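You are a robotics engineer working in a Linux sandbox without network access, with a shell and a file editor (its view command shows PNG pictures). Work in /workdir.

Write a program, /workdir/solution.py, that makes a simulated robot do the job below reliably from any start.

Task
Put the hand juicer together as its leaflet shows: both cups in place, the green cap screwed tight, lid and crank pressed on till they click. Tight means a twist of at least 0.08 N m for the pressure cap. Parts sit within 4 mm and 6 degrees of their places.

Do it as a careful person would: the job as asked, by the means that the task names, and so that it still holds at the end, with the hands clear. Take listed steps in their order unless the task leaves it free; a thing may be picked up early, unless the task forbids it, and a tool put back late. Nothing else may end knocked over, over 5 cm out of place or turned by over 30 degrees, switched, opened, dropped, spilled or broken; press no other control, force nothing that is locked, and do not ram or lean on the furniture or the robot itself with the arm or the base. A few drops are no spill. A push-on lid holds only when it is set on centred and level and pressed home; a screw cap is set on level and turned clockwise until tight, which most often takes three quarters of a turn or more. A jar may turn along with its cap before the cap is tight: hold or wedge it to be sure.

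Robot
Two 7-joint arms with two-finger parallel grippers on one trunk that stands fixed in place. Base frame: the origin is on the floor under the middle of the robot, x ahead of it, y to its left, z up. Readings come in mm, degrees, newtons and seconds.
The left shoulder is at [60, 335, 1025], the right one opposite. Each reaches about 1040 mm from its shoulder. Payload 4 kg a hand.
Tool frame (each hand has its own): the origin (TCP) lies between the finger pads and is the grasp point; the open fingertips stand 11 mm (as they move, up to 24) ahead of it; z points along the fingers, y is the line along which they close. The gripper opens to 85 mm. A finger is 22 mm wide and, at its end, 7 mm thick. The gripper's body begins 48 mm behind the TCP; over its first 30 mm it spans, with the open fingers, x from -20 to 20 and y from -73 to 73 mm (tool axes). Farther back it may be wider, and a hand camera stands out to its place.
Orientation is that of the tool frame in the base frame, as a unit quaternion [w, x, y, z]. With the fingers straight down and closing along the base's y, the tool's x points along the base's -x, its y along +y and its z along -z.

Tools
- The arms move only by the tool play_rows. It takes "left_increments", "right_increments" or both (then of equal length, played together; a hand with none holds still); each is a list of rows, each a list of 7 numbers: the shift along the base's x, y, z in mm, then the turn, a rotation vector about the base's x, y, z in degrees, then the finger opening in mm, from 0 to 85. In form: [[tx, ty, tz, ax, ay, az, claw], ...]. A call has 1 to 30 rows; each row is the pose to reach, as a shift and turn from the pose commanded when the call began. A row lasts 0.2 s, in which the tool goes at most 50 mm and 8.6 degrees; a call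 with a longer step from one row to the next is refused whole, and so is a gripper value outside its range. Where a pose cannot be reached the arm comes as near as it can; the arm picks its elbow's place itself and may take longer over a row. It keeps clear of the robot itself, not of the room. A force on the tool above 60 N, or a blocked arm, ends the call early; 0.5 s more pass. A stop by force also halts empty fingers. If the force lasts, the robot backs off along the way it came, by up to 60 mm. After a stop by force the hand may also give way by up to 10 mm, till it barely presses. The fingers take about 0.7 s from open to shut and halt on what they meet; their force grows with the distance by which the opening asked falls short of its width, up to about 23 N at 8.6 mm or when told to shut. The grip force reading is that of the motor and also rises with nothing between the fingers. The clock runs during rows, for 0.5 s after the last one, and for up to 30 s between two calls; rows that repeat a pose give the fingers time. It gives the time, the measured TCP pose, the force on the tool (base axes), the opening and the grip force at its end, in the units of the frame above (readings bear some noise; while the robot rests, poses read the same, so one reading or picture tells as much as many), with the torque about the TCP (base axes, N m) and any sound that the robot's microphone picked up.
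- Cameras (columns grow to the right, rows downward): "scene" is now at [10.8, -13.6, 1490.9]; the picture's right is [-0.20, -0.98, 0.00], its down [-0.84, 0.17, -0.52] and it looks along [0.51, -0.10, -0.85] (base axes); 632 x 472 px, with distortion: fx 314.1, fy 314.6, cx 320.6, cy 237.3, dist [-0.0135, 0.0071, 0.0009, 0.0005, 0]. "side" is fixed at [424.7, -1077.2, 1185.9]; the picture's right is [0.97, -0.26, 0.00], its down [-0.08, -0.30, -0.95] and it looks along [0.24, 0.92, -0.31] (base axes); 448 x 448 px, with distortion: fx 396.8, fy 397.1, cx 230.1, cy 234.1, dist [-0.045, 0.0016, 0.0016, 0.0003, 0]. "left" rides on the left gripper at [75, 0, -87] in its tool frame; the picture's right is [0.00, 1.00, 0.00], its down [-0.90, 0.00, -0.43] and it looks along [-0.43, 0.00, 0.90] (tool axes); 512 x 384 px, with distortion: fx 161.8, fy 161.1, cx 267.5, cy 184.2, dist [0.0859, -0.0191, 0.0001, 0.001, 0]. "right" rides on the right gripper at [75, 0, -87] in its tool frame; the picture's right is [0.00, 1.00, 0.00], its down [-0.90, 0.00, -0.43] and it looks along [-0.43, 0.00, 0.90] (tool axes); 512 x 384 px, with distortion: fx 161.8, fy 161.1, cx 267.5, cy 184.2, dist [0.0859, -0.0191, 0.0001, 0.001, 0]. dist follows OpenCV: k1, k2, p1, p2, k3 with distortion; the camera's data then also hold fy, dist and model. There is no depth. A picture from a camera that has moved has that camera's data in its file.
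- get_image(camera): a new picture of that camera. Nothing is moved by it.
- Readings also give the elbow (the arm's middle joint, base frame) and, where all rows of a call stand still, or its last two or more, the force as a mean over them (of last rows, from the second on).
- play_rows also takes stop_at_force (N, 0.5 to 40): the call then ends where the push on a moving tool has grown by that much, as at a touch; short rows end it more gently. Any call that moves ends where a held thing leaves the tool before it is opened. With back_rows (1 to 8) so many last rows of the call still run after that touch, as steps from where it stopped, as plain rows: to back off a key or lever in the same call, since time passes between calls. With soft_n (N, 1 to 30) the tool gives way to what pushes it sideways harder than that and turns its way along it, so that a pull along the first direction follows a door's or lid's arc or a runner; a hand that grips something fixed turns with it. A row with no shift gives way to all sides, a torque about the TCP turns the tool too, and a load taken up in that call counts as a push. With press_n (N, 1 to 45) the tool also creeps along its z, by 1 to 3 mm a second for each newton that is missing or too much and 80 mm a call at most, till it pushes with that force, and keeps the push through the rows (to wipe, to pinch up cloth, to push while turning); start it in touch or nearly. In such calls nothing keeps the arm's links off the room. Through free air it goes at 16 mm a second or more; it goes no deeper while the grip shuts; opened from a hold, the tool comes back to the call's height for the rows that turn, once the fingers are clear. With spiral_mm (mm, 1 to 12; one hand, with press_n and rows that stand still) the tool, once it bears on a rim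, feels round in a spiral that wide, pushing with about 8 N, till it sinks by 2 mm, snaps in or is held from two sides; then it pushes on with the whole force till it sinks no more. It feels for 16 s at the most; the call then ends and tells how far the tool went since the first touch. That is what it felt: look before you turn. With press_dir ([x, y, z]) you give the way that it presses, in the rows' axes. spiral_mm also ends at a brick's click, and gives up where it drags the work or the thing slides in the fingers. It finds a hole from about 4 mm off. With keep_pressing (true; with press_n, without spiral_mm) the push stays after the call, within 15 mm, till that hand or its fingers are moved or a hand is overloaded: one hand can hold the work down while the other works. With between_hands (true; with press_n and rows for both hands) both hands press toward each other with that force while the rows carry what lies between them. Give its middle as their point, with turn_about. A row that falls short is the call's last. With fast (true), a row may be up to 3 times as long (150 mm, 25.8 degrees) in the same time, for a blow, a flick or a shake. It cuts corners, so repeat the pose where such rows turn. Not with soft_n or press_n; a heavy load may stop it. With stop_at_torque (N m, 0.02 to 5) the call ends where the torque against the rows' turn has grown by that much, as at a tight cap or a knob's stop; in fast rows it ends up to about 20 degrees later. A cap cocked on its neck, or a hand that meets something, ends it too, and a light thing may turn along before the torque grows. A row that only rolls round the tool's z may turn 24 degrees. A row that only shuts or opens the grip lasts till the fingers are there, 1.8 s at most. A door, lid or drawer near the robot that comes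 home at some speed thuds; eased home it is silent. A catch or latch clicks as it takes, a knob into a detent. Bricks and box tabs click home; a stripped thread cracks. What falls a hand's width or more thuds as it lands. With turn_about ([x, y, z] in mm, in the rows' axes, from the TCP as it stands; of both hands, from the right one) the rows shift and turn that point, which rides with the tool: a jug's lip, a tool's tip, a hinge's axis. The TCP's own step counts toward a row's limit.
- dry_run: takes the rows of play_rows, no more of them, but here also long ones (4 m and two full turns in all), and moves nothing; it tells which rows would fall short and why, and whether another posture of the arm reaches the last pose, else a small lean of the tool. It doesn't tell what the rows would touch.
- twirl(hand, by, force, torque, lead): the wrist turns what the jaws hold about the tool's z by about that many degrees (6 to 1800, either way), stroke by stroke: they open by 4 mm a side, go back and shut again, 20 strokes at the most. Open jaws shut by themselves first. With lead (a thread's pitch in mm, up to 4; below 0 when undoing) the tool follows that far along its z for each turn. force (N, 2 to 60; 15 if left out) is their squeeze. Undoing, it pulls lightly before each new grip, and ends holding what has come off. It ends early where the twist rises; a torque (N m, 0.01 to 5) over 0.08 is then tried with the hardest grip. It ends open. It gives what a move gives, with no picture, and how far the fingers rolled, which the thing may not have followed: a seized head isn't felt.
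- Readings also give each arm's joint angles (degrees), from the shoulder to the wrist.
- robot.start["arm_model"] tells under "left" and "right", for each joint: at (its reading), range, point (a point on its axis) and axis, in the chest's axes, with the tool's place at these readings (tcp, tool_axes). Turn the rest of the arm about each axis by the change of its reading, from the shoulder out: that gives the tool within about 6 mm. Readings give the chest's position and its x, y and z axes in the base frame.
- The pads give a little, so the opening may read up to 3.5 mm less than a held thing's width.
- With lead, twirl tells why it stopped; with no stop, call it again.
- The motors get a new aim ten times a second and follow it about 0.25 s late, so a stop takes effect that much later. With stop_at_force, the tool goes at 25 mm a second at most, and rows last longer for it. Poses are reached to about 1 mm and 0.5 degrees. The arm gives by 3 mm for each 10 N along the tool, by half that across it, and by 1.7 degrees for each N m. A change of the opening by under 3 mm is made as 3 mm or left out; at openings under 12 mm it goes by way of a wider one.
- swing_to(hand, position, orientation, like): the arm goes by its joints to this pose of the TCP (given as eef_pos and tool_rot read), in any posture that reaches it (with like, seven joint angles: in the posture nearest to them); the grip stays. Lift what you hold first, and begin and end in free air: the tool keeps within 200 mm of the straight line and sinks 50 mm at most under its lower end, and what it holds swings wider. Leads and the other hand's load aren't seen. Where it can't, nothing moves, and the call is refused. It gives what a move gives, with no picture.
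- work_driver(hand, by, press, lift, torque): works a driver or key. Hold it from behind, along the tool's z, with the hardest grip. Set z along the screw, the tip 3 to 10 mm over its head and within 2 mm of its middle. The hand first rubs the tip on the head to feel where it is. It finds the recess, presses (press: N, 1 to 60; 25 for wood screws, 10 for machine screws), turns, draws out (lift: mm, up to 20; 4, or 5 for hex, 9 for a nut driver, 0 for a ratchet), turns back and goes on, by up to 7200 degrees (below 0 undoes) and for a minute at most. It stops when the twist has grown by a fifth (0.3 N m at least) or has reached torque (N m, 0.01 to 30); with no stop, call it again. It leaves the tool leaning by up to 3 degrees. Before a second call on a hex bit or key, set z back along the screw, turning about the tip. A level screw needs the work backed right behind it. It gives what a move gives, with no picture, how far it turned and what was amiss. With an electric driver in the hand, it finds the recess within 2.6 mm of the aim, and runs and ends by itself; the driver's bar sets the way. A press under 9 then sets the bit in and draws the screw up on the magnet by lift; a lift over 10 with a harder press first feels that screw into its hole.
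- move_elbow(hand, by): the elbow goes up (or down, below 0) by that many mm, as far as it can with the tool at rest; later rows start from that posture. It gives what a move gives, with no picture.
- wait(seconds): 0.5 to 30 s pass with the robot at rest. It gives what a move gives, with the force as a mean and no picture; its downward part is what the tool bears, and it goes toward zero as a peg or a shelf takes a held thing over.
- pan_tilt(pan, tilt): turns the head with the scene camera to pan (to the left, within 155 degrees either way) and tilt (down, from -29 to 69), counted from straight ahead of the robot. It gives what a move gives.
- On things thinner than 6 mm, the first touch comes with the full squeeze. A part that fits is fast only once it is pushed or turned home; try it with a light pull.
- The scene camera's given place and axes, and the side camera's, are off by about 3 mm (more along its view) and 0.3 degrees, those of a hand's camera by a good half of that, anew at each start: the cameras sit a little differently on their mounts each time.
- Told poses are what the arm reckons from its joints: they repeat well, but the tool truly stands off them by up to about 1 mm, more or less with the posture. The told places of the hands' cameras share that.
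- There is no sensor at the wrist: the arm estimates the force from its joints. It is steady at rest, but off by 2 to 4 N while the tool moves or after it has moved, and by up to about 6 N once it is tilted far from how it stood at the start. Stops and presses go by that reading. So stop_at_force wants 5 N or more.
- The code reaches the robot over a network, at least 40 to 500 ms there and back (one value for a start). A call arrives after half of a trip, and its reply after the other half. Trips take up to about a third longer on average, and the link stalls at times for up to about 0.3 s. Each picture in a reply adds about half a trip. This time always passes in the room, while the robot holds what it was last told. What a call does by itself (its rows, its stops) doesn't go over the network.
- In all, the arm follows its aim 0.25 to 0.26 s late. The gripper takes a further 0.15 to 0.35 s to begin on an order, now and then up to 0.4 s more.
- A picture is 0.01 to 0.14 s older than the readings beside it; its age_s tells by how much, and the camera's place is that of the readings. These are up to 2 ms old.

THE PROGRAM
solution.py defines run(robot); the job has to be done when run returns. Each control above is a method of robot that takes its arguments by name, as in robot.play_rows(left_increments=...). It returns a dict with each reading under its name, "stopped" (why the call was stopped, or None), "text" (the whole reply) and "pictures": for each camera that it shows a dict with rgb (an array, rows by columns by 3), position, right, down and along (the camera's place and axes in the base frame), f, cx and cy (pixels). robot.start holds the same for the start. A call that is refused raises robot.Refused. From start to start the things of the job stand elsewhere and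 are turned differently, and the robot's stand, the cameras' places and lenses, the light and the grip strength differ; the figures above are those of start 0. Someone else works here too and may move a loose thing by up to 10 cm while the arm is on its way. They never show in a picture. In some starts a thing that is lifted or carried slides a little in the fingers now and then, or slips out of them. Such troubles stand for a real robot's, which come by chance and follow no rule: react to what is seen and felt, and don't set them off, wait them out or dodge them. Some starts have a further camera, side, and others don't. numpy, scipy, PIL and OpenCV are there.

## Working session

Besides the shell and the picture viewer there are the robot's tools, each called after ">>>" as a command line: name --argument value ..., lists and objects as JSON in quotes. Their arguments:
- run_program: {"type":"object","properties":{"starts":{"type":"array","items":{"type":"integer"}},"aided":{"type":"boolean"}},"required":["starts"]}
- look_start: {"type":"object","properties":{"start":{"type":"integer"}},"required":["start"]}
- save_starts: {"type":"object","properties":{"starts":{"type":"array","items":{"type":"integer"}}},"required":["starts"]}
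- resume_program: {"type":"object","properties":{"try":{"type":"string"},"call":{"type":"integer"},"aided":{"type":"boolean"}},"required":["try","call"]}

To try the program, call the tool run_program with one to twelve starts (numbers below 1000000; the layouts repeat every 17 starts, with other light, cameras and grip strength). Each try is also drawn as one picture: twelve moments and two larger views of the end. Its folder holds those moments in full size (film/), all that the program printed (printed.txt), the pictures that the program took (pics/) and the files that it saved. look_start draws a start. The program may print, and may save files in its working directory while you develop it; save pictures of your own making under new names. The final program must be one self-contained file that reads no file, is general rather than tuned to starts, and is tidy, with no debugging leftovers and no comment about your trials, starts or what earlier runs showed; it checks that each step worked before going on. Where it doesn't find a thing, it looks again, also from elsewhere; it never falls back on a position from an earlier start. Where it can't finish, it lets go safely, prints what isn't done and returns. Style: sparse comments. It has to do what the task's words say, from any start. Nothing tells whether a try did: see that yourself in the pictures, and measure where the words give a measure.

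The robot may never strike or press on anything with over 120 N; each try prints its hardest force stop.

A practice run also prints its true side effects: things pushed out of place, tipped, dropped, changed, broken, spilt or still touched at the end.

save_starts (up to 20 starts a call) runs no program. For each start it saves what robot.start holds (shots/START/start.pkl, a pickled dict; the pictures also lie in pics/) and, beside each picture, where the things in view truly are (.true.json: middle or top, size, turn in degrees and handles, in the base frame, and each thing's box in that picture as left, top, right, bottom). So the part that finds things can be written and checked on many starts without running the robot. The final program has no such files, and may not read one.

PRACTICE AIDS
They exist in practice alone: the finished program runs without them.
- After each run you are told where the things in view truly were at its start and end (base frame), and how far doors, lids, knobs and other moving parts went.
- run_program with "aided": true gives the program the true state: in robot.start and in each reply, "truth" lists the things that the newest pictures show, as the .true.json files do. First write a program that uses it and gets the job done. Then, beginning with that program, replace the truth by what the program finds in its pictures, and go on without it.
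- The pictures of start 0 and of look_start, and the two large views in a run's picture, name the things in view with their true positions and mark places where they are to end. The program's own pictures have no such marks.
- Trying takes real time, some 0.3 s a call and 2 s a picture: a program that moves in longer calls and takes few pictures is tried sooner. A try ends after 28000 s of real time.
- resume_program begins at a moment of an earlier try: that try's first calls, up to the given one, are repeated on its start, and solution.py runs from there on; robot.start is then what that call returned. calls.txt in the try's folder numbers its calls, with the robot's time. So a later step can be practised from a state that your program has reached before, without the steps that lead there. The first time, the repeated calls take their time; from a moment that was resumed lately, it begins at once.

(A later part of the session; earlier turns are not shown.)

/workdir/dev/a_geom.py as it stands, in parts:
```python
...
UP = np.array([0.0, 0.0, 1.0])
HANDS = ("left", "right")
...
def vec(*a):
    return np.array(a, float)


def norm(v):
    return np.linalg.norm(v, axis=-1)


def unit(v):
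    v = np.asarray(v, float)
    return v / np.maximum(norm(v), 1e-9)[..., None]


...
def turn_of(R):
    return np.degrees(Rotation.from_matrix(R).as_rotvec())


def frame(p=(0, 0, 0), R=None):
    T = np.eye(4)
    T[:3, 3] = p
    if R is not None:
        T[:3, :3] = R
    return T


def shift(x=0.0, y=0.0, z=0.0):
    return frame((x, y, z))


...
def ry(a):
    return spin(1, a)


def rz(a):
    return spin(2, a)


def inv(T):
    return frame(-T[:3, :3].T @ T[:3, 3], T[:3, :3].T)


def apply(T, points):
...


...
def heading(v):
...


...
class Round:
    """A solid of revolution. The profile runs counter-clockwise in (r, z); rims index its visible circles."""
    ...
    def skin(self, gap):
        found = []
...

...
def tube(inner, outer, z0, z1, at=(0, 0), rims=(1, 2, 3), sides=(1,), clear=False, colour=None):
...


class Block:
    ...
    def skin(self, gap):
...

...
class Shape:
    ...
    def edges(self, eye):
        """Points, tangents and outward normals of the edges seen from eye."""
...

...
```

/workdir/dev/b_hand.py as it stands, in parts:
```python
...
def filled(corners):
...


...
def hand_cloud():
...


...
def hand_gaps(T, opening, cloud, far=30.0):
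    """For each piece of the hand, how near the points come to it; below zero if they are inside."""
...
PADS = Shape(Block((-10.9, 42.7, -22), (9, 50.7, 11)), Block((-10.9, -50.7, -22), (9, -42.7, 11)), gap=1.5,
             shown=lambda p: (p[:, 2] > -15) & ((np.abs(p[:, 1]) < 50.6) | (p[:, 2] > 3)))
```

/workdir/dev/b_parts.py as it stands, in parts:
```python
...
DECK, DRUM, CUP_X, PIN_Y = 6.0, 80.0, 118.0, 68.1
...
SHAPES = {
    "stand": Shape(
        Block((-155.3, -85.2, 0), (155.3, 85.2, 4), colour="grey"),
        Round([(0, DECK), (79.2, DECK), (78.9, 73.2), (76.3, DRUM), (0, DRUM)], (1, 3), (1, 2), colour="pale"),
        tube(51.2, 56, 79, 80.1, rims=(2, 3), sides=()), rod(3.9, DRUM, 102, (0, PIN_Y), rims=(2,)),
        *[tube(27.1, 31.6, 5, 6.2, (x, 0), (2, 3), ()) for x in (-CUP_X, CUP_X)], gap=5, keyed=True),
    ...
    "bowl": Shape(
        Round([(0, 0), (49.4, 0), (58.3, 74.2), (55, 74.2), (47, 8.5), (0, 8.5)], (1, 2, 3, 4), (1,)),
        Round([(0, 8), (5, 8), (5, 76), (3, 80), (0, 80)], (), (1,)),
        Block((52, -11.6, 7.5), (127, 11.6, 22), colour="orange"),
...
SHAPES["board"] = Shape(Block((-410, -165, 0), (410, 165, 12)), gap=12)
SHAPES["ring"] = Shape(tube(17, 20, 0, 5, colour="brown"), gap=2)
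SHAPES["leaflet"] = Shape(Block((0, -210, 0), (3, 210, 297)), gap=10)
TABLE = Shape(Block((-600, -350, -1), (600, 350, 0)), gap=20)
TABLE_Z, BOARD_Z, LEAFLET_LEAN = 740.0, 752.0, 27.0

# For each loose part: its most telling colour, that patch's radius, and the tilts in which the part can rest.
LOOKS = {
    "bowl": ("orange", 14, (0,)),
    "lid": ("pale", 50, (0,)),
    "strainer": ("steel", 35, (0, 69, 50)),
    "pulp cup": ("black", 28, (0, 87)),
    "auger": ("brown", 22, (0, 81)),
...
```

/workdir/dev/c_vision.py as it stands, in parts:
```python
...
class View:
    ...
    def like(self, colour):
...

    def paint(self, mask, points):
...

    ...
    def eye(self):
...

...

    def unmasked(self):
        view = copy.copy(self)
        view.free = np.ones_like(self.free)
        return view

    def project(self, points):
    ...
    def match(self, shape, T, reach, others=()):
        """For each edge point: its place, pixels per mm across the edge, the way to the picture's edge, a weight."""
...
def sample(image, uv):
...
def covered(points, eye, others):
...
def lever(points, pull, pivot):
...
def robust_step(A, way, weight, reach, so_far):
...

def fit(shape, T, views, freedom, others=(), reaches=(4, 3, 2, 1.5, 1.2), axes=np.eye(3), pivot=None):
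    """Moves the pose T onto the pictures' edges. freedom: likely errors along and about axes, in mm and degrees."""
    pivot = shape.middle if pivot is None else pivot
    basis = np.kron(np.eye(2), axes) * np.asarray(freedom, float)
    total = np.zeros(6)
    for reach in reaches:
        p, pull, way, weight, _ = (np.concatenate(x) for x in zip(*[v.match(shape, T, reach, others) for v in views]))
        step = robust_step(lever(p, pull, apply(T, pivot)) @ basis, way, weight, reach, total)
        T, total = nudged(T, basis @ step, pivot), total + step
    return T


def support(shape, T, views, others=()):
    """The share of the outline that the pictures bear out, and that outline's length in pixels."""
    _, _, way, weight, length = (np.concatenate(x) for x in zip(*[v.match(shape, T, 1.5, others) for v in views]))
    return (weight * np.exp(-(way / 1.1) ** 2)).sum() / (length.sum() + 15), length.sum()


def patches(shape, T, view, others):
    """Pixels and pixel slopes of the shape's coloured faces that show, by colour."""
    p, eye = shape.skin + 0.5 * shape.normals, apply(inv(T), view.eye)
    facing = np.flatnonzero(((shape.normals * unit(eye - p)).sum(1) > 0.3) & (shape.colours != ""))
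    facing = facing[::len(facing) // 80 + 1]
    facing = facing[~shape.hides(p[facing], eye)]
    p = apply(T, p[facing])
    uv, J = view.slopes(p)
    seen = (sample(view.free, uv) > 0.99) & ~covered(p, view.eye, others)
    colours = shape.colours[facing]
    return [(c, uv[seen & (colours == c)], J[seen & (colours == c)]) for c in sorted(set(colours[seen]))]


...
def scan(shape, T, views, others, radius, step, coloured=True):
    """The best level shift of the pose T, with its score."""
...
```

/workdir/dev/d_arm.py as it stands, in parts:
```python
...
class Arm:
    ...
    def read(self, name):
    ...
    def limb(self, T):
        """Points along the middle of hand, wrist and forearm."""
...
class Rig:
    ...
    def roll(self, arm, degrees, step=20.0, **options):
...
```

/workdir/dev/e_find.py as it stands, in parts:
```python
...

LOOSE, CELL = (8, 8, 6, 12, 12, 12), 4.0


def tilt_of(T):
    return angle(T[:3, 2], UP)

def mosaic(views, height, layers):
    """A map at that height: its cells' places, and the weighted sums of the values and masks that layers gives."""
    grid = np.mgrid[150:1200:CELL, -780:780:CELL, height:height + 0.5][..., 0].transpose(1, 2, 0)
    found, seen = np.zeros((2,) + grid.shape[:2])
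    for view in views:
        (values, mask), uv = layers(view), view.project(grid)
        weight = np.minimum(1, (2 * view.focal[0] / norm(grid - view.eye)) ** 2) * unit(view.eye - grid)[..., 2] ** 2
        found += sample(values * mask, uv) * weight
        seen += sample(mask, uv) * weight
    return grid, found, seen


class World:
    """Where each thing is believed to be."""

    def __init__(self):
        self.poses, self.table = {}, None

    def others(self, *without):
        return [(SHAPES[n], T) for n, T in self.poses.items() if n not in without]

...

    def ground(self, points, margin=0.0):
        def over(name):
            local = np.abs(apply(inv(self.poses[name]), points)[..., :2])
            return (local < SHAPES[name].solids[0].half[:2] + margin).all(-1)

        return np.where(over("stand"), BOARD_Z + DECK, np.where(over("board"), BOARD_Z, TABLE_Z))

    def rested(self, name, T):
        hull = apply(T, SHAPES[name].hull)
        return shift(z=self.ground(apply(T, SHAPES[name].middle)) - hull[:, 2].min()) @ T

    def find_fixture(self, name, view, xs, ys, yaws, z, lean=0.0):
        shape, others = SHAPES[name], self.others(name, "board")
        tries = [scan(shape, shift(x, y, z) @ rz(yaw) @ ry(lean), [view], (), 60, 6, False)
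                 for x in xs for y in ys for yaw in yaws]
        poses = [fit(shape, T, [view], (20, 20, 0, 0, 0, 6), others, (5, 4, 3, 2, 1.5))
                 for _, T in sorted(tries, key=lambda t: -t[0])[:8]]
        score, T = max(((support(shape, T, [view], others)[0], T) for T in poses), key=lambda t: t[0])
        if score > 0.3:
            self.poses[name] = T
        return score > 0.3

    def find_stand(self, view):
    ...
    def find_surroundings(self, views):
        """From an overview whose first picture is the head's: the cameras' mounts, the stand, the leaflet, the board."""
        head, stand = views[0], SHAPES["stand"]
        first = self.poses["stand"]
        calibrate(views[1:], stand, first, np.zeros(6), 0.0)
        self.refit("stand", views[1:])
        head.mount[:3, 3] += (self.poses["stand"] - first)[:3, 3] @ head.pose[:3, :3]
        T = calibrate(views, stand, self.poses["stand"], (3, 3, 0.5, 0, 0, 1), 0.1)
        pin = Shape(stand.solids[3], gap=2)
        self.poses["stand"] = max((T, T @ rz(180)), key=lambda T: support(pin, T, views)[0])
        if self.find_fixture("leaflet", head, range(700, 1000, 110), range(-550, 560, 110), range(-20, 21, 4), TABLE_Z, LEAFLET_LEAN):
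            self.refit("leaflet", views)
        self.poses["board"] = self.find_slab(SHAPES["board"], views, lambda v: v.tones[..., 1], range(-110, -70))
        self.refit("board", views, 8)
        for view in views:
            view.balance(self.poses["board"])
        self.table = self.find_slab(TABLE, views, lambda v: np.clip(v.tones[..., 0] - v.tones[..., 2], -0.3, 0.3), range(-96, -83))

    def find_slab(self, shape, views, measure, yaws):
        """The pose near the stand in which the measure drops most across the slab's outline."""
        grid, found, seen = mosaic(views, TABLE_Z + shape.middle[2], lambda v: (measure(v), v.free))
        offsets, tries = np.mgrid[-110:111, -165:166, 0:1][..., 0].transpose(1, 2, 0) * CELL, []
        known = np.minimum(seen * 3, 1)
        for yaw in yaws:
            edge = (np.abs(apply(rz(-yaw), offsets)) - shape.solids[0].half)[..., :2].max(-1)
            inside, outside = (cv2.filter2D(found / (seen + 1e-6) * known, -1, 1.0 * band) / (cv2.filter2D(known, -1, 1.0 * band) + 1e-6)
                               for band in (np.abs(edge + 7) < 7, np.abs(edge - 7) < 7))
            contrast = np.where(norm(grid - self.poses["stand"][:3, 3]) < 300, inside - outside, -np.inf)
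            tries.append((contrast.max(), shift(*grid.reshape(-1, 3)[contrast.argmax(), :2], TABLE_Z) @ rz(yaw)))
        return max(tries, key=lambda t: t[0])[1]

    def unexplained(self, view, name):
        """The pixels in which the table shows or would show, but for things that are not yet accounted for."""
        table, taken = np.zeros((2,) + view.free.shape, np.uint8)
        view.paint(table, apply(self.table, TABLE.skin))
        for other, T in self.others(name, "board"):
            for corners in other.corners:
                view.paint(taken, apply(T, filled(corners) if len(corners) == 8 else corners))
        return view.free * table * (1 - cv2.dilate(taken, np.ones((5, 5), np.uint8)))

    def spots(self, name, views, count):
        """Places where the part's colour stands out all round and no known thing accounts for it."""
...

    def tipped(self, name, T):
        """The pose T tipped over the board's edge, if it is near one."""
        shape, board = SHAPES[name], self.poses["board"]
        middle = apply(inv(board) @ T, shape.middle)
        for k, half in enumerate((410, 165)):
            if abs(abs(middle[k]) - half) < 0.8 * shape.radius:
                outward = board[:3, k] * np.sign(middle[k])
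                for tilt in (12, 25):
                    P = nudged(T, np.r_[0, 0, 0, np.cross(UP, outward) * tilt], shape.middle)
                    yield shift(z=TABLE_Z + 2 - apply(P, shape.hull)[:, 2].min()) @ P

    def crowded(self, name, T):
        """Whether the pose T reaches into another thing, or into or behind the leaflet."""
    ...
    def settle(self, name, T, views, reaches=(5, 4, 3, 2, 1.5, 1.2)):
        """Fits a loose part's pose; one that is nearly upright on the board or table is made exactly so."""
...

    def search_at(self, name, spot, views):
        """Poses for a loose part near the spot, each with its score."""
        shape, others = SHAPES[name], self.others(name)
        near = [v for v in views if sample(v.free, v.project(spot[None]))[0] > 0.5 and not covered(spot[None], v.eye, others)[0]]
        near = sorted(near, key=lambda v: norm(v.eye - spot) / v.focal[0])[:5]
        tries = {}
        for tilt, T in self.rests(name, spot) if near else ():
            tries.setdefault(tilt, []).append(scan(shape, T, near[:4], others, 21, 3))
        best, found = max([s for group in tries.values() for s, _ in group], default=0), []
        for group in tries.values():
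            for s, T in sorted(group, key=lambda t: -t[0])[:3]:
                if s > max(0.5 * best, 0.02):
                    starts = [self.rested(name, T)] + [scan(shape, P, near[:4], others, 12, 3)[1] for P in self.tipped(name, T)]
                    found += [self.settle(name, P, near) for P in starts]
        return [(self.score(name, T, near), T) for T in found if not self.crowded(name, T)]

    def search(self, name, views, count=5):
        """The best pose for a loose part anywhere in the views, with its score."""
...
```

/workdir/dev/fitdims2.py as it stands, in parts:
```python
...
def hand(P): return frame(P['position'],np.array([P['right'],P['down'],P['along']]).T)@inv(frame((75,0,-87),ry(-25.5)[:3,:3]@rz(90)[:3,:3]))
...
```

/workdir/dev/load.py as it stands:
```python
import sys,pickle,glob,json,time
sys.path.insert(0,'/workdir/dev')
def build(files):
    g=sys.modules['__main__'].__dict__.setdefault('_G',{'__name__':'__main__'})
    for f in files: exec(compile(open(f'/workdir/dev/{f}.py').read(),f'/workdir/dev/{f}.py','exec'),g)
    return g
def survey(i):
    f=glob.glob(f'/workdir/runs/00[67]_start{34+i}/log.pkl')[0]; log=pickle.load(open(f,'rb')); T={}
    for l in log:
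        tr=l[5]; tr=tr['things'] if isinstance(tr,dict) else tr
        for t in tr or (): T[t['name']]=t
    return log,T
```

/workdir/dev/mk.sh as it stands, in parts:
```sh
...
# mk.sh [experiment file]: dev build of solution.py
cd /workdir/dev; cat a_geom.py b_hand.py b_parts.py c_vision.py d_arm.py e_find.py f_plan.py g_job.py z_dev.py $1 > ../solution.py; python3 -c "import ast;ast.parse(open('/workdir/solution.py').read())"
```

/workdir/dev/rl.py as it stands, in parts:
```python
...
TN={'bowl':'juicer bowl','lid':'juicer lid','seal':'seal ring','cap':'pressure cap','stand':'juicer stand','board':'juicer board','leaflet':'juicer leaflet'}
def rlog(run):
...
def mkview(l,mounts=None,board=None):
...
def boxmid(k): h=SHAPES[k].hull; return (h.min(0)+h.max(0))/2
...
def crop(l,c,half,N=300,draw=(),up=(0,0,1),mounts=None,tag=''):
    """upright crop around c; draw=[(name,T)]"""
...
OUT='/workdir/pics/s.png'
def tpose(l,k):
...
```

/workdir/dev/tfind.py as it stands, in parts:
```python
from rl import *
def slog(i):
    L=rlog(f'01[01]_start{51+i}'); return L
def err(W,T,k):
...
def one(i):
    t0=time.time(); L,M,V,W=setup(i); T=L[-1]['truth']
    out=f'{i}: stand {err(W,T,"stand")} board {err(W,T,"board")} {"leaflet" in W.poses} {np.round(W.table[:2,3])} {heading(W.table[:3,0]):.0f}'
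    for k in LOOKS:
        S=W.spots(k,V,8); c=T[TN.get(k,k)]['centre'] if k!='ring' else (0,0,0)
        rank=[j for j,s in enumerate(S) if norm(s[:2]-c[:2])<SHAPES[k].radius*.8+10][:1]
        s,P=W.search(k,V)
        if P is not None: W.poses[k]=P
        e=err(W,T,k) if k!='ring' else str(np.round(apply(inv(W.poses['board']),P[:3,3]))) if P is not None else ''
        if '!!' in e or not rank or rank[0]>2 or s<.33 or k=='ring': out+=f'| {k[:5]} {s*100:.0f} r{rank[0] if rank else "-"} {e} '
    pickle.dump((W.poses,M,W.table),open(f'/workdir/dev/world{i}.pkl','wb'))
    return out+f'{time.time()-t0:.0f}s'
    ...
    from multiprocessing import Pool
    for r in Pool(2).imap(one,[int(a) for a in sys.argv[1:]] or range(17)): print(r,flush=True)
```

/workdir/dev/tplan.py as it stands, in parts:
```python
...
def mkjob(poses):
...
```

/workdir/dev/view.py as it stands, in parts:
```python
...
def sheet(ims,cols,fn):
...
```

```bash
cd /workdir/dev; cat > t.py <<'E'
from rl import *
L=rlog('023_start60')[-5:]+rlog('024_start60')
B=L[-1]['poses']['auger']
L=[L[i] for i in (0,1,2,3,4,5,6,-1)]
sheet([crop(l,apply(B,(0,-15,135)),70,400) for l in L],4,OUT)
E
python3 t.py
```

```text
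(no output)
```

View /workdir/pics/s.png

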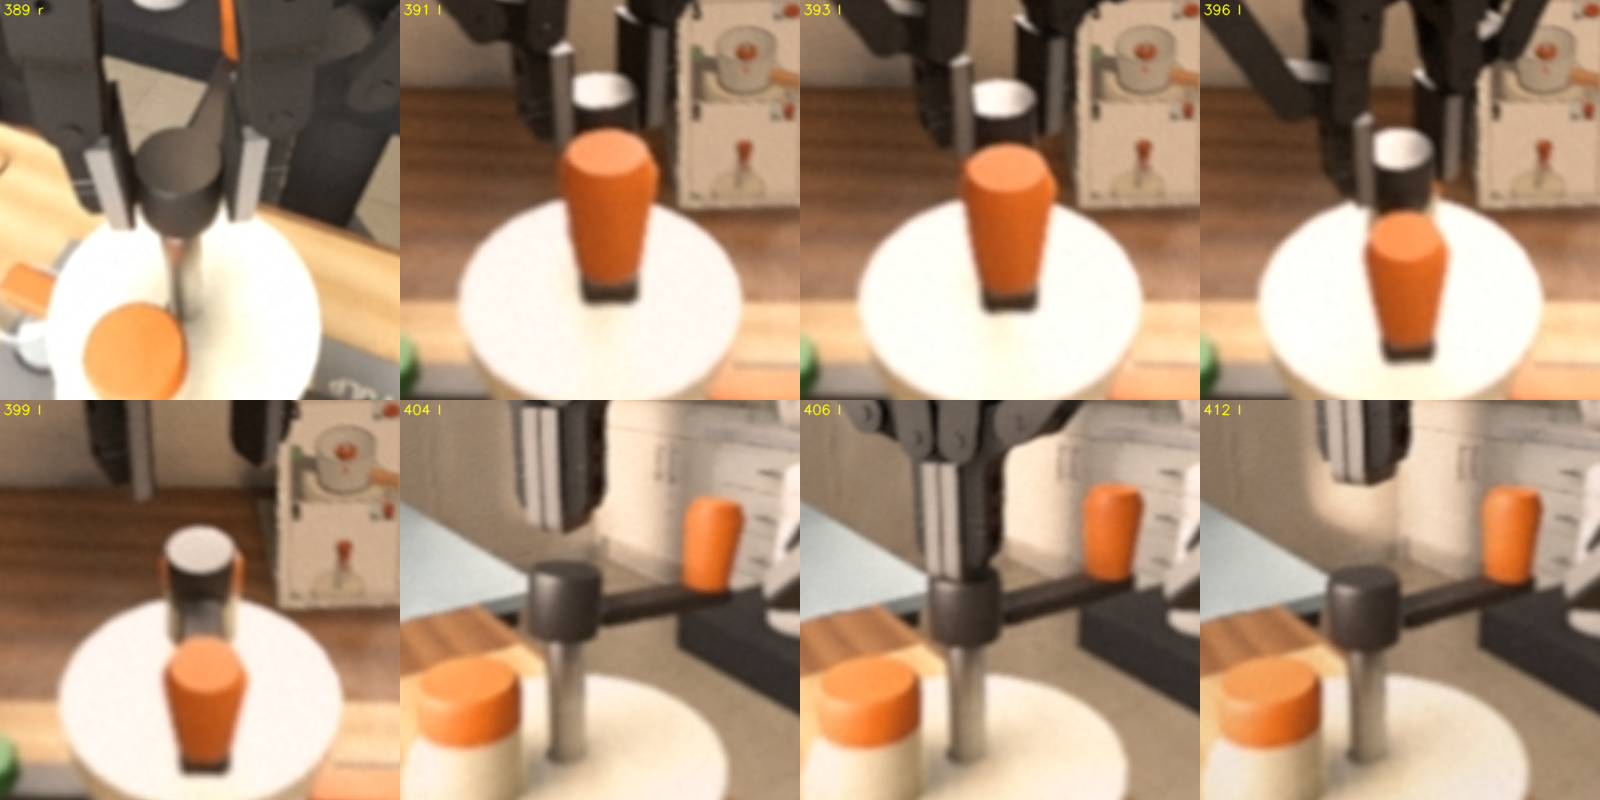

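```bash
cd /workdir/dev
cat > t.py <<'E'
from rl import *
import tfind
for run in ('014_start60','012_start19','012_start43'):
  L=rlog(run)[:13]; M={c:np.eye(4) for c in('left','right','scene')}
  V=[mkview(l,M) for l in L]; W=World(); W.find_stand(V[0]); W.find_surroundings(V); T=L[-1]['truth']
  print(run,tfind.err(W,T,'stand'),{c:np.round(np.r_[m[:3,3],turn_of(m[:3,:3])],2).tolist() for c,m in M.items()})
  for c in HANDS:
    vs=[v.unmasked() for v,l in zip(V,L) if l['camera']==c]
    print(c,[np.round((inv(v.hand)@fit(PADS,v.hand,[v],(2,2,0,0,0,0),axes=v.hand[:3,:3],reaches=(3,2,1.5)))[:2,3],1).tolist() for v in vs])
  out=''
  for k in LOOKS:
    S=W.spots(k,V,8); c=T[TN.get(k,k)]['centre']
    rank=[j for j,s in enumerate(S) if norm(s[:2]-c[:2])<SHAPES[k].radius*.8+10][:1]
    s,P=W.search(k,V); W.poses[k]=P
    out+='| %s %.2f r%s %s %s'%(k,s,rank,tfind.err(W,T,k),np.round(apply(P,boxmid(k))-c,1)[:2])
  print(out)
E
python3 t.py
```

```text
014_start60 0.7/y0.4 {'left': [0.27, -1.19, 0.61, 0.02, 0.03, 0.08], 'right': [1.1, 0.28, 1.91, 0.08, 0.09, -0.1], 'scene': [-0.43, 0.77, 0.11, -0.13, -0.06, 0.01]}
left [[-0.1, -0.0], [0.1, 0.1], [-0.1, 0.0], [-0.3, -0.2], [0.0, -0.0], [0.1, -0.1]]
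right [[0.2, -0.2], [0.0, 0.1], [-0.4, 0.1], [0.2, -0.3], [0.1, 0.1], [0.3, -0.0]]
| bowl 0.54 r[2] 0.4/y0.4 [-0.2  0.2]| lid 0.63 r[0] 0.6/y-0.5 [-0.1  0.6]| strainer 0.58 r[0] 0.7 [-0.3  0.6]| pulp cup 0.43 r[0] 0.8 [-0.8 -0. ]| auger 0.47 r[0] 0.6 [-0.6 -0.2]| seal 0.49 r[1] 0.4 [-0.4  0.2]| pusher 0.50 r[0] 0.8 [ 0.6 -0.1]| crank 0.53 r[0] 0.9/y0.4 [-0.6 -0.7]| cap 0.54 r[0] 0.5 [ 0.2 -0.5]| juice cup 0.30 r[5] 350.8/t88:0!! [215.  276.8]
012_start19 0.3/y-0.3 {'left': [0.21, -2.45, -1.03, 0.01, -0.14, 0.29], 'right': [-2.04, 0.84, 1.47, -0.03, -0.01, 0.17], 'scene': [-0.91, -0.05, 0.53, -0.0, -0.15, 0.0]}
left [[0.1, -0.3], [0.4, -0.3], [-0.3, 0.1], [0.2, 0.4], [-0.2, 0.3], [0.1, -0.2]]
right [[0.4, -0.3], [0.2, 0.2], [-0.1, -0.0], [-0.3, -0.3], [-0.0, 0.0], [0.3, 0.5]]
| bowl 0.62 r[2] 0.6/y-0.2 [-0.4 -0.4]| lid 0.66 r[0] 0.7/y0.9 [0.4 0.1]| strainer 0.65 r[1] 0.7 [-0.5  0.2]| pulp cup 0.64 r[0] 0.5 [-0.2  0.3]| auger 0.43 r[0] 0.2 [0.  0.2]| seal 0.67 r[1] 0.4 [-0.1  0.1]| pusher 0.65 r[0] 0.2 [-0.2  0.1]| crank 0.67 r[0] 1.6/t86:86 [ 1.4 -0.3]| cap 0.62 r[0] 0.3 [-0.1 -0.3]| juice cup 0.56 r[0] 0.4 [-0.3  0.1]
012_start43 0.5/y0.3 {'left': [-1.45, -0.19, 1.87, -0.07, 0.01, -0.12], 'right': [-2.82, -0.78, -3.14, -0.07, 0.09, 0.05], 'scene': [-0.41, -1.42, -0.0, 0.22, -0.06, 0.0]}
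left [[0.3, -0.4], [0.1, 0.0], [0.4, 0.5], [-0.3, -0.1], [-0.0, -0.1], [0.4, 0.1]]
right [[0.0, 0.0], [-0.1, 0.5], [-0.4, -0.3], [-0.1, -0.5], [0.1, 0.1], [0.0, 0.0]]
| bowl 0.53 r[1] 1.2/y0.1 [ 1.1 -0.3]| lid 0.69 r[0] 0.4/y-0.7 [ 0.1 -0.1]| strainer 0.65 r[0] 0.6 [0.1 0.1]| pulp cup 0.57 r[0] 0.6 [ 0.5 -0.1]| auger 0.50 r[0] 0.7 [-0.3 -0.6]| seal 0.62 r[1] 0.6 [0.6 0. ]| pusher 0.62 r[0] 1.5 [ 1. -1.]| crank 0.61 r[0] 1.3/y0.1 [ 0.1 -1.3]| cap 0.54 r[0] 1.6 [ 1.3 -0.8]| juice cup 0.41 r[0] 217.2/t86:0!! [215.1 -28.7]
```

```bash
cd /workdir/dev; cat > t.py <<'E'
from rl import *
import tfind
ims=[]
for run in ('014_start60','012_start43'):
  L=rlog(run)[:13]; M={c:np.eye(4) for c in('left','right','scene')}
  V=[mkview(l,M) for l in L]; W=World(); W.find_stand(V[0]); W.find_surroundings(V); T=L[-1]['truth']
  for k in list(LOOKS)[:-1]: W.poses[k]=W.search(k,V)[1]
  k='juice cup'; P=tpose(L[-1],k); spot=P[:3,3]+UP*25
  print(np.round(W.spots(k,V,8)).tolist())
  print([(round(s,2),round(tilt_of(Q)),np.round(Q[:3,3])) for s,Q in W.search_at(k,spot,V)],P[:3,3])
  s,Q=W.search(k,V)
  for X in (P,Q):
    c=apply(X,SHAPES[k].middle)
    for l in sorted(L,key=lambda l:norm(vec(*l['pic']['position'])-c))[:2]: ims.append(crop(l,c,80,300,[(k,X)],mounts=M))
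  grid,found,seen=mosaic(V,BOARD_Z+25,lambda v:(v.like('clear'),W.unexplained(v,k)))
  m=(np.clip(found/(seen+1e-3),0,1)*255*(seen>0.05)).astype(np.uint8)[::-1,::-1][60:230,40:350]
  ims.append(cv2.resize(np.dstack([m]*3),(600,300))[:,:300].copy()); ims.append(cv2.resize(np.dstack([m]*3),(600,300))[:,300:].copy())
sheet(ims,6,OUT)
E
python3 t.py
```

```text
[[422.0, 304.0, 775.0], [694.0, -144.0, 775.0], [822.0, -460.0, 775.0], [826.0, -492.0, 775.0], [694.0, 28.0, 775.0], [494.0, -260.0, 775.0], [826.0, -312.0, 775.0], [822.0, -244.0, 775.0]]
[(np.float64(0.38), 0, array([ 485., -259.,  752.]))] [ 484.89184409 -259.97101971  752.        ]
[[490.0, -256.0, 775.0], [414.0, 316.0, 775.0], [698.0, -28.0, 775.0], [714.0, -272.0, 775.0], [618.0, -224.0, 775.0], [694.0, -192.0, 775.0], [694.0, 20.0, 775.0], [710.0, -336.0, 775.0]]
[(np.float64(0.39), 0, array([ 485., -260.,  752.]))] [ 484.89184409 -259.97101971  752.        ]
```

View /workdir/pics/s.png

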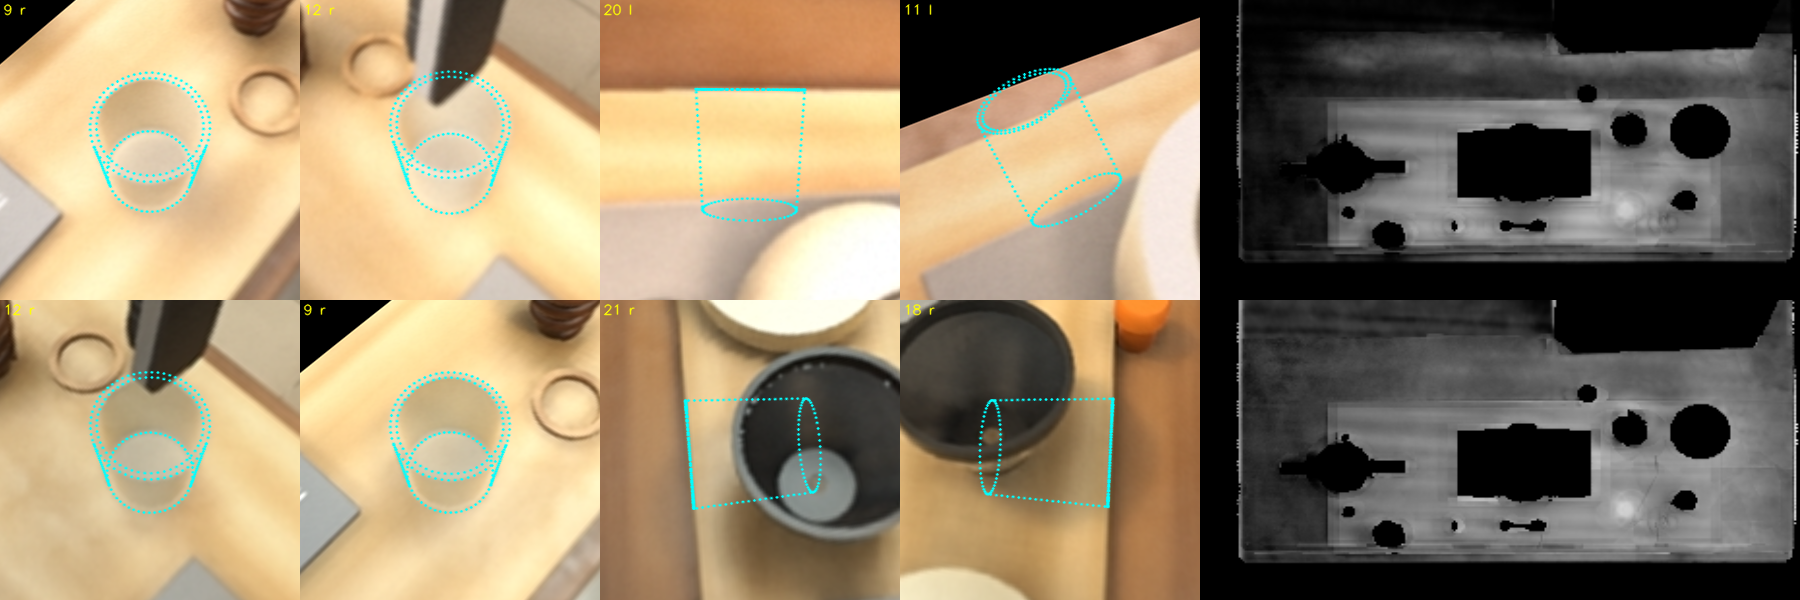

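```bash
cd /workdir/dev; cat > t.py <<'E'
from rl import *
import tplan
job=tplan.mkjob({})
for run,calls in (('012_start43',(38,)),('012_start19',(131,86,38)),('013_start60',(38,)),('019_start60',(248,273,298)),('012_start60',(38,63,87,113)),('023_start60',(366,391))):
    for l in rlog(run):
        if l['call'] in calls:
            a,b=job.rig.arms; A,B=l['hands']['left'][0],l['hands']['right'][0]
            t=np.linspace(0,310,32)[:,None]; pa,pb=A[:3,3]-A[:3,2]*t,B[:3,3]-B[:3,2]*t
            D=norm(pa[:,None]-pb); i,j=np.unravel_index(D.argmin(),D.shape)
            la,lb=a.limb(A),b.limb(B); E=norm(la[:,None]-lb)
            print(run,l['call'],'axes %.0f at %d,%d'%(D.min(),i*10,j*10),'limb %.0f'%E.min(),np.unravel_index(E.argmin(),E.shape),'hull %.0f'%hand_gaps(A,l['hands']['left'][1],apply(B,hand_cloud()),200).min())
E
python3 t.py | sed 's/np.int64//g'
```

```text
012_start43 38 axes 122 at 170,0 limb 87 ((14), (6)) hull 32
012_start19 38 axes 147 at 0,0 limb 209 ((0), (0)) hull 26
012_start19 86 axes 157 at 0,0 limb 245 ((0), (0)) hull 56
012_start19 131 axes 143 at 110,0 limb 108 ((14), (7)) hull 46
013_start60 38 axes 126 at 120,0 limb 95 ((14), (7)) hull 32
019_start60 248 axes 164 at 0,100 limb 156 ((7), (13)) hull 29
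019_start60 273 axes 172 at 0,0 limb 219 ((0), (0)) hull 47
019_start60 298 axes 180 at 0,0 limb 252 ((0), (0)) hull 75
012_start60 38 axes 167 at 290,0 limb 141 ((11), (0)) hull 53
012_start60 63 axes 119 at 0,40 limb 193 ((0), (0)) hull 22
012_start60 87 axes 155 at 0,0 limb 232 ((0), (0)) hull 52
012_start60 113 axes 149 at 10,0 limb 215 ((0), (0)) hull 41
023_start60 366 axes 147 at 0,0 limb 210 ((0), (0)) hull 43
023_start60 391 axes 149 at 0,10 limb 211 ((0), (0)) hull 38
```

```bash
cd /workdir/dev; python3 - <<'E'
s=open('c_vision.py').read()
s=s.replace('''def fit(shape, T, views, freedom, others=(), reaches=(4, 3, 2, 1.5, 1.2), axes=np.eye(3), pivot=None):
    """Moves the pose T onto the pictures' edges. freedom: likely errors along and about axes, in mm and degrees."""''','''def fit(shape, T, views, freedom, others=(), reaches=(4, 3, 2, 1.5, 1.2), axes=np.eye(3), pivot=None, focus=np.inf):
    """Moves the pose T onto the pictures' edges, most of all those within focus of the pivot.

    freedom holds the likely errors along and about axes, in mm and degrees.
    """''')
s=s.replace('''        step = robust_step(lever(p, pull, apply(T, pivot))''','''        weight = weight / (1 + (norm(p - apply(T, pivot)) / focus) ** 4)
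        step = robust_step(lever(p, pull, apply(T, pivot))''')
a=s.index('def support('); b=s.index('def patches(')
s=s[:a]+'''def support(shape, T, views, others=()):
    """The share of the outline that the pictures bear out, in all of its directions, and its length in pixels."""
    _, pull, way, weight, length = (np.concatenate(x) for x in zip(*[v.match(shape, T, 1.5, others) for v in views]))
    sector = np.round(heading(pull.T) / 45).astype(int) % 4
    found, lengths = (np.bincount(sector, x, 4) for x in (weight * np.exp(-(way / 1.1) ** 2), length))
    return (np.sqrt(found).sum() / np.sqrt(lengths + 3).sum()) ** 2, length.sum()


'''+s[b:]
s=s.replace('''    def unmasked(self):''','''    def shifted(self, by):
        view = copy.copy(self)
        view.told = frame(by) @ self.told
        return view

    def shows(self, point, others=()):
        return sample(self.free, self.project(point[None]))[0] > 0.5 and not covered(point[None], self.eye, others)[0]

    def unmasked(self):''')
open('c_vision.py','w').write(s)

s=open('b_parts.py').read()
a=s.index('# For each loose part')
s=s[:a]+'''# For each loose part: its most telling colour, that patch's radius, and the tilts in which it can rest.
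Look = namedtuple("Look", "colour radius tilts")
LOOKS = {
    "bowl": Look("orange", 14, (0,)),
    "lid": Look("pale", 50, (0,)),
    "strainer": Look("steel", 35, (0, 69, 50, 180)),
    "pulp cup": Look("black", 28, (0, 87, 180)),
    "auger": Look("brown", 22, (0, 81)),
    "seal": Look("orange", 16, (0, 25)),
    "pusher": Look("orange", 15, (0, 80, 180)),
    "crank": Look("orange", 12, (0, 86, -86)),
    "cap": Look("green", 13, (0, 90, 180)),
    "juice cup": Look("clear", 28, (0, 87, 180)),
}
'''
s=s.replace('''        Round([(0, 0), (49.4, 0), (58.3, 74.2), (55, 74.2), (47, 8.5), (0, 8.5)], (1, 2, 3, 4), (1,)),
        Round([(0, 8), (5, 8),''','''        Round([(0, 0), (49.4, 0), (58.3, 74.2), (55, 74.2), (47, 8.5), (46, 5), (0, 5)], (1, 2, 3, 4), (1,)),
        Round([(0, 5), (5, 5),''')
s=s.replace('tube(17, 20, 0, 5, colour="brown")','tube(17, 20, 0, 5)')
open('b_parts.py','w').write(s)

s=open('e_find.py').read()
s=s.replace('''        self.poses, self.table = {}, None
''','''        self.poses, self.table, self.fallen = {}, None, set()
''')
a=s.index('    def ground('); b=s.index('    def find_fixture(')
s=s[:a]+'''    def ground(self, points, margin=0.0):
        def over(name):
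            local = np.abs(apply(inv(self.poses[name]), points)[..., :2])
            return (local < SHAPES[name].solids[0].half[:2] + margin).all(-1)

        return np.where(over("stand"), BOARD_Z + DECK, np.where(over("board"), BOARD_Z, TABLE_Z))

    def level_at(self, points, name):
        """The height at which that part would rest, be it on the stand's drum or on what stands there."""
        middle, height = self.poses["stand"][:2, 3], self.ground(points)
        height = np.where(norm(points[..., :2] - middle) < 76, BOARD_Z + DRUM, height)
        for other, radius, top in (("bowl", 52, 5), ("seal", 20, 9), ("strainer", 40, 4), ("lid", 59, 26)):
            if other != name and other in self.poses and norm(self.poses[other][:2, 3] - middle) < 10:
                height = np.where(norm(points[..., :2] - middle) < radius, self.poses[other][2, 3] + top, height)
        return height

    def rested(self, name, T):
        hull = apply(T, SHAPES[name].hull)
        return shift(z=self.level_at(hull.mean(0), name) - hull[:, 2].min()) @ T

'''+s[b:]
s=s.replace('''range(-96, -83))
''','''range(-96, -83))

    def find_ring(self, views):
        """The low wooden ring on the board is no part, but nothing may be set down on it."""
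        spots = apply(self.poses["board"], np.mgrid[-360:361:90, -135:136:90, 12:13].reshape(3, -1).T)
        shape, others = SHAPES["ring"], self.others("ring", "board")
        tries = [scan(shape, frame(p), self.nearest(views, p, others), others, 45, 2.5, False) for p in spots]
        poses = [fit(shape, T, views, (3, 3, 0, 0, 0, 0), others) for _, T in sorted(tries, key=lambda t: -t[0])[:4]]
        score, T = max(((support(shape, T, views, others)[0], T) for T in poses), key=lambda t: t[0])
        if score > 0.25:
            self.poses["ring"] = T
        return score
''')
a=s.index('    def unexplained('); b=s.index('    def tipped(')
s=s[:a]+'''    def odd_colour(self, view, name):
        """How much more of the part's colour the pixels have than board or table, and which of them count."""
        colour = LOOKS[name].colour
        table, board, taken = np.zeros((3,) + view.free.shape, np.uint8)
        view.paint(table, apply(self.table, TABLE.skin))
        view.paint(board, apply(self.poses["board"], SHAPES["board"].skin))
        for other, T in self.others(name, "board"):
            for solid, corners in zip(other.solids, other.corners):
                if other is SHAPES["leaflet"] or solid.colour not in UNLIKE.get(colour, ()):
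                    view.paint(taken, apply(T, filled(corners) if len(corners) == 8 else corners))
        mask = view.free * table * (1 - cv2.dilate(taken, np.ones((5, 5), np.uint8)))
        like = view.like(colour)
        usual = [np.median(like[part]) if part.any() else 0 for part in (mask * board > 0, mask * (1 - board) > 0)]
        return like - np.where(board, *usual).astype(np.float32), mask

    def spots(self, name, views):
        """Places where the part's colour stands out all round and no known thing accounts for it, the best first."""
        colour, radius, _ = LOOKS[name]
        shape = SHAPES[name]
        grid = floor_plan(0)
        grid[..., 2] = self.level_at(grid, name) + 0.8 * shape.skin[shape.colours == colour, 2].mean()
        found, seen = mosaic(views, grid, lambda v: self.odd_colour(v, name))
        found, seen = (cv2.GaussianBlur(x, (0, 0), 0.5 * radius / CELL) for x in (found, seen))
        level, reach = found / (seen + 0.2), (1.6 * radius + 10) / CELL
        around = [np.roll(level, np.round(reach * vec(np.cos(a), np.sin(a))).astype(int), (0, 1)) for a in np.arange(8) * np.pi / 4]
        peaks = level - np.maximum(np.sort(around, 0)[-3], 0)
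        peaks[peaks < cv2.dilate(peaks, np.ones((11, 11), np.uint8))] = 0
        order = np.argsort(-peaks.ravel())[:8]
        return [grid.reshape(-1, 3)[i] for i in order if peaks.ravel()[i] > max(0.01, 0.15 * peaks.max())]

    def anchor(self, name):
        shape = SHAPES[name]
        return shape.skin[shape.colours == LOOKS[name].colour].mean(0)

    def rests(self, name, spot):
        shape = SHAPES[name]
        turns = np.linspace(0, 360, int(np.clip(shape.radius * 0.6, 12, 72)), endpoint=False)
        for tilt in LOOKS[name].tilts:
            if tilt < 180 or name in self.fallen:
                for yaw in turns if tilt % 180 or shape.keyed else (0,):
                    T = rz(yaw) @ ry(tilt)
                    yield tilt, self.rested(name, frame(spot - apply(T, self.anchor(name))) @ T)

'''+s[b:]
a=s.index('def mosaic('); b=s.index('class World')
s=s[:a]+'''def floor_plan(height):
    return np.mgrid[150:1200:CELL, -780:780:CELL, height:height + 0.5][..., 0].transpose(1, 2, 0)


def mosaic(views, grid, layers):
    """For the places of a grid, the weighted sums of the values and of the masks that layers gives for each view."""
    found, seen = np.zeros((2,) + grid.shape[:2])
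    for view in views:
        (values, mask), uv = layers(view), view.project(grid)
        weight = np.minimum(1, (2 * view.focal[0] / norm(grid - view.eye)) ** 2) * unit(view.eye - grid)[..., 2] ** 2
        found += sample(values * mask, uv) * weight
        seen += sample(mask, uv) * weight
    return found, seen


'''+s[b:]
s=s.replace('''        grid, found, seen = mosaic(views, TABLE_Z + shape.middle[2], lambda''','''        grid = floor_plan(TABLE_Z + shape.middle[2])
        found, seen = mosaic(views, grid, lambda''')
s=s.replace('''LOOSE, CELL = (8, 8, 6, 12, 12, 12), 4.0
''','''LOOSE, CELL = (8, 8, 6, 12, 12, 12), 4.0
UNLIKE = {"green": ("grey", "pale", "black", "orange", None), "orange": ("grey", "pale", "black", "steel", None),
          "brown": ("grey", "pale"), "black": ("pale",), "steel": ("pale",)}
''')
a=s.index('    def search_at(')
s=s[:a]+'''    @staticmethod
    def nearest(views, spot, others):
        return sorted((v for v in views if v.shows(spot, others)), key=lambda v: norm(v.eye - spot) / v.focal[0])[:5]

    def search_at(self, name, spot, views):
        """Poses for a loose part near the spot, each with its score."""
        shape, others = SHAPES[name], self.others(name)
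        near, tries = self.nearest(views, spot, others), {}
        for tilt, T in self.rests(name, spot) if near else ():
            tries.setdefault(tilt, []).append(scan(shape, T, near[:4], others, 21, 3))
        best, found = max([s for group in tries.values() for s, _ in group], default=0), []
        for group in tries.values():
            for s, T in sorted(group, key=lambda t: -t[0])[:3]:
                if s > max(0.5 * best, 0.02):
                    starts = [self.rested(name, T)] + [scan(shape, P, near[:4], others, 12, 3)[1] for P in self.tipped(name, T)]
                    found += [self.settle(name, P, near) for P in starts]
        return [(self.score(name, T, near), T) for T in found if not self.crowded(name, T)]

    def search(self, name, views, spots=()):
        """The best pose for a loose part where its colour shows or at the given spots, with its score."""
        found = [(0.0, None)]
        for spot in self.spots(name, views) + list(spots):
            found += self.search_at(name, spot, views)
            if max(s for s, _ in found) > 0.48:
                break
        return max(found, key=lambda t: t[0])

    def anchored(self, name, point, views):
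        """Refits a level thing about a point of it, and gives the views shifted so that each agrees with the result."""
        def refitted(seen_in, freedom):
            return fit(shape, self.poses[name], seen_in, freedom, self.others(name), (3, 2, 1.5, 1.2),
                       pivot=apply(inv(self.poses[name]), point), focus=70)

        shape = SHAPES[name]
        self.poses[name] = refitted(views, (1.5, 1.5, 0.15, 0, 0, 0.5 * (shape.keyed and name != "stand")))
        return [v.shifted((self.poses[name] - refitted([v], (0.7, 0.7, 0.7, 0, 0, 0)))[:3, 3]) for v in views]
'''
open('e_find.py','w').write(s)

s=open('tfind.py').read()
s=s.replace("def slog(i):\n    L=rlog(f'01[01]_start{51+i}'); return L","def slog(i):\n    return rlog(f'01[01]_start{51+i}') if i<17 else rlog({17:'014_start60',18:'012_start43',19:'012_start19'}[i])[:13]")
s=s.replace("S=W.spots(k,V,8)","S=W.spots(k,V)").replace("    pickle.dump((W.poses","    r=W.find_ring(V); out+=' ring %.2f %s '%(r,np.round(apply(inv(W.poses['board']),W.poses['ring'][:3,3]))[:2] if 'ring' in W.poses else '')\n    pickle.dump((W.poses").replace("range(17))","range(20))")
s=s.replace(''' {"leaflet" in W.poses} {np.round(W.table[:2,3])} {heading(W.table[:3,0]):.0f}''',''' {"" if "leaflet" in W.poses else "NOLEAF"}''').replace("s<.33","s<.4")
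open('tfind.py','w').write(s)
E
python3 tfind.py
```

```text
0: stand 1.3/y-0.5 board 1.3  ring 0.29 [ 289. -112.] 40s
1: stand 0.2/y0.4 board 0.9 | bowl 59 r3 1.1/t0:0/y-0.3  ring 0.53 [-209.   26.] 34s
2: stand 0.3/y-0.3 board 1.2 | juice 35 r1 0.5  ring 0.54 [-177. -131.] 27s
3: stand 0.6/y0.0 board 1.5 | bowl 65 r4 0.7/y-0.3 | juice 39 r0 0.2/t88:88  ring 0.44 [ 285. -109.] 35s
4: stand 1.1/y-0.2 board 0.9  ring 0.59 [ 103. -110.] 39s
5: stand 0.3/y0.5 board 1.1 | auger 38 r0 0.4  ring 0.52 [-118. -149.] 23s
6: stand 0.7/y0.3 board 1.6 | bowl 65 r- 0.6/y-0.2  ring 0.44 [ 287. -110.] 23s
7: stand 0.4/y0.3 board 0.6  ring 0.53 [ -95. -157.] 20s
8: stand 0.4/y-0.5 board 1.2 | auger 38 r0 0.4 | juice 34 r0 0.6/t86:88  ring 0.55 [-110. -120.] 26s
9: stand 0.6/y0.4 board 0.7  ring 0.57 [-148. -119.] 28s
10: stand 0.8/y0.4 board 0.7 | bowl 61 r- 0.6/y0.3 | juice 38 r3 0.7  ring 0.47 [ 286. -110.] 28s
11: stand 0.4/y0.5 board 0.6 | strai 40 r0 2.7/t71:70  ring 0.59 [-127. -122.] 35s
12: stand 1.5/y0.6 board 0.3  ring 0.48 [-136. -160.] 23s
13: stand 0.5/y0.2 board 1.8 | bowl 57 r4 1.1/y-0.3 | juice 43 r3 0.3  ring 0.58 [-109. -120.] 25s
14: stand 1.0/y0.3 board 0.9 | bowl 58 r4 0.4/y-0.5 | lid 52 r0 0.5/y-50.6!!  ring 0.56 [199. -34.] 36s
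15: stand 0.8/y0.4 board 0.5 | juice 38 r0 0.7  ring 0.56 [-189.  -19.] 23s
16: stand 0.3/y-0.2 board 1.2  ring 0.53 [ -71. -126.] 28s
17: stand 0.7/y0.4 board 0.8 | juice 27 r0 4.3/t3:0!!  ring 0.57 [-148. -119.] 26s
18: stand 0.5/y0.3 board 0.5 | juice 39 r0 0.4  ring 0.55 [-147. -120.] 20s
19: stand 0.3/y-0.3 board 1.5  ring 0.60 [-177. -131.] 29s
```

```bash
cd /workdir/dev; cat > t.py <<'E'
from rl import *
import tfind
for i in range(17):
    P,M,_=pickle.load(open(f'world{i}.pkl','rb')); V=[mkview(l,M) for l in tfind.slog(i)]; W=World(); W.poses=P
    o=W.others('ring','board'); s,T=scan(SHAPES['ring'],P['board']@shift(286,-110,12),V,o,20,2,False)
    T=fit(SHAPES['ring'],T,V,(3,3,0,0,0,0),o); print(i,np.round(apply(inv(P['board']),T[:3,3]))[:2],'%.2f'%support(SHAPES['ring'],T,V,o)[0],end='; ')
E
python3 t.py
```

```text
0 [ 289. -112.] 0.28; 1 [ 286. -110.] 0.40; 2 [ 285. -107.] 0.39; 3 [ 285. -108.] 0.44; 4 [ 289. -110.] 0.41; 5 [ 286. -108.] 0.44; 6 [ 287. -110.] 0.45; 7 [ 287. -107.] 0.38; 8 [ 286. -109.] 0.41; 9 [ 286. -110.] 0.35; 10 [ 286. -110.] 0.47; 11 [ 286. -111.] 0.41; 12 [ 286. -106.] 0.38; 13 [ 289. -111.] 0.32; 14 [ 286. -108.] 0.41; 15 [ 287. -110.] 0.42; 16 [ 286. -109.] 0.47; 
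```

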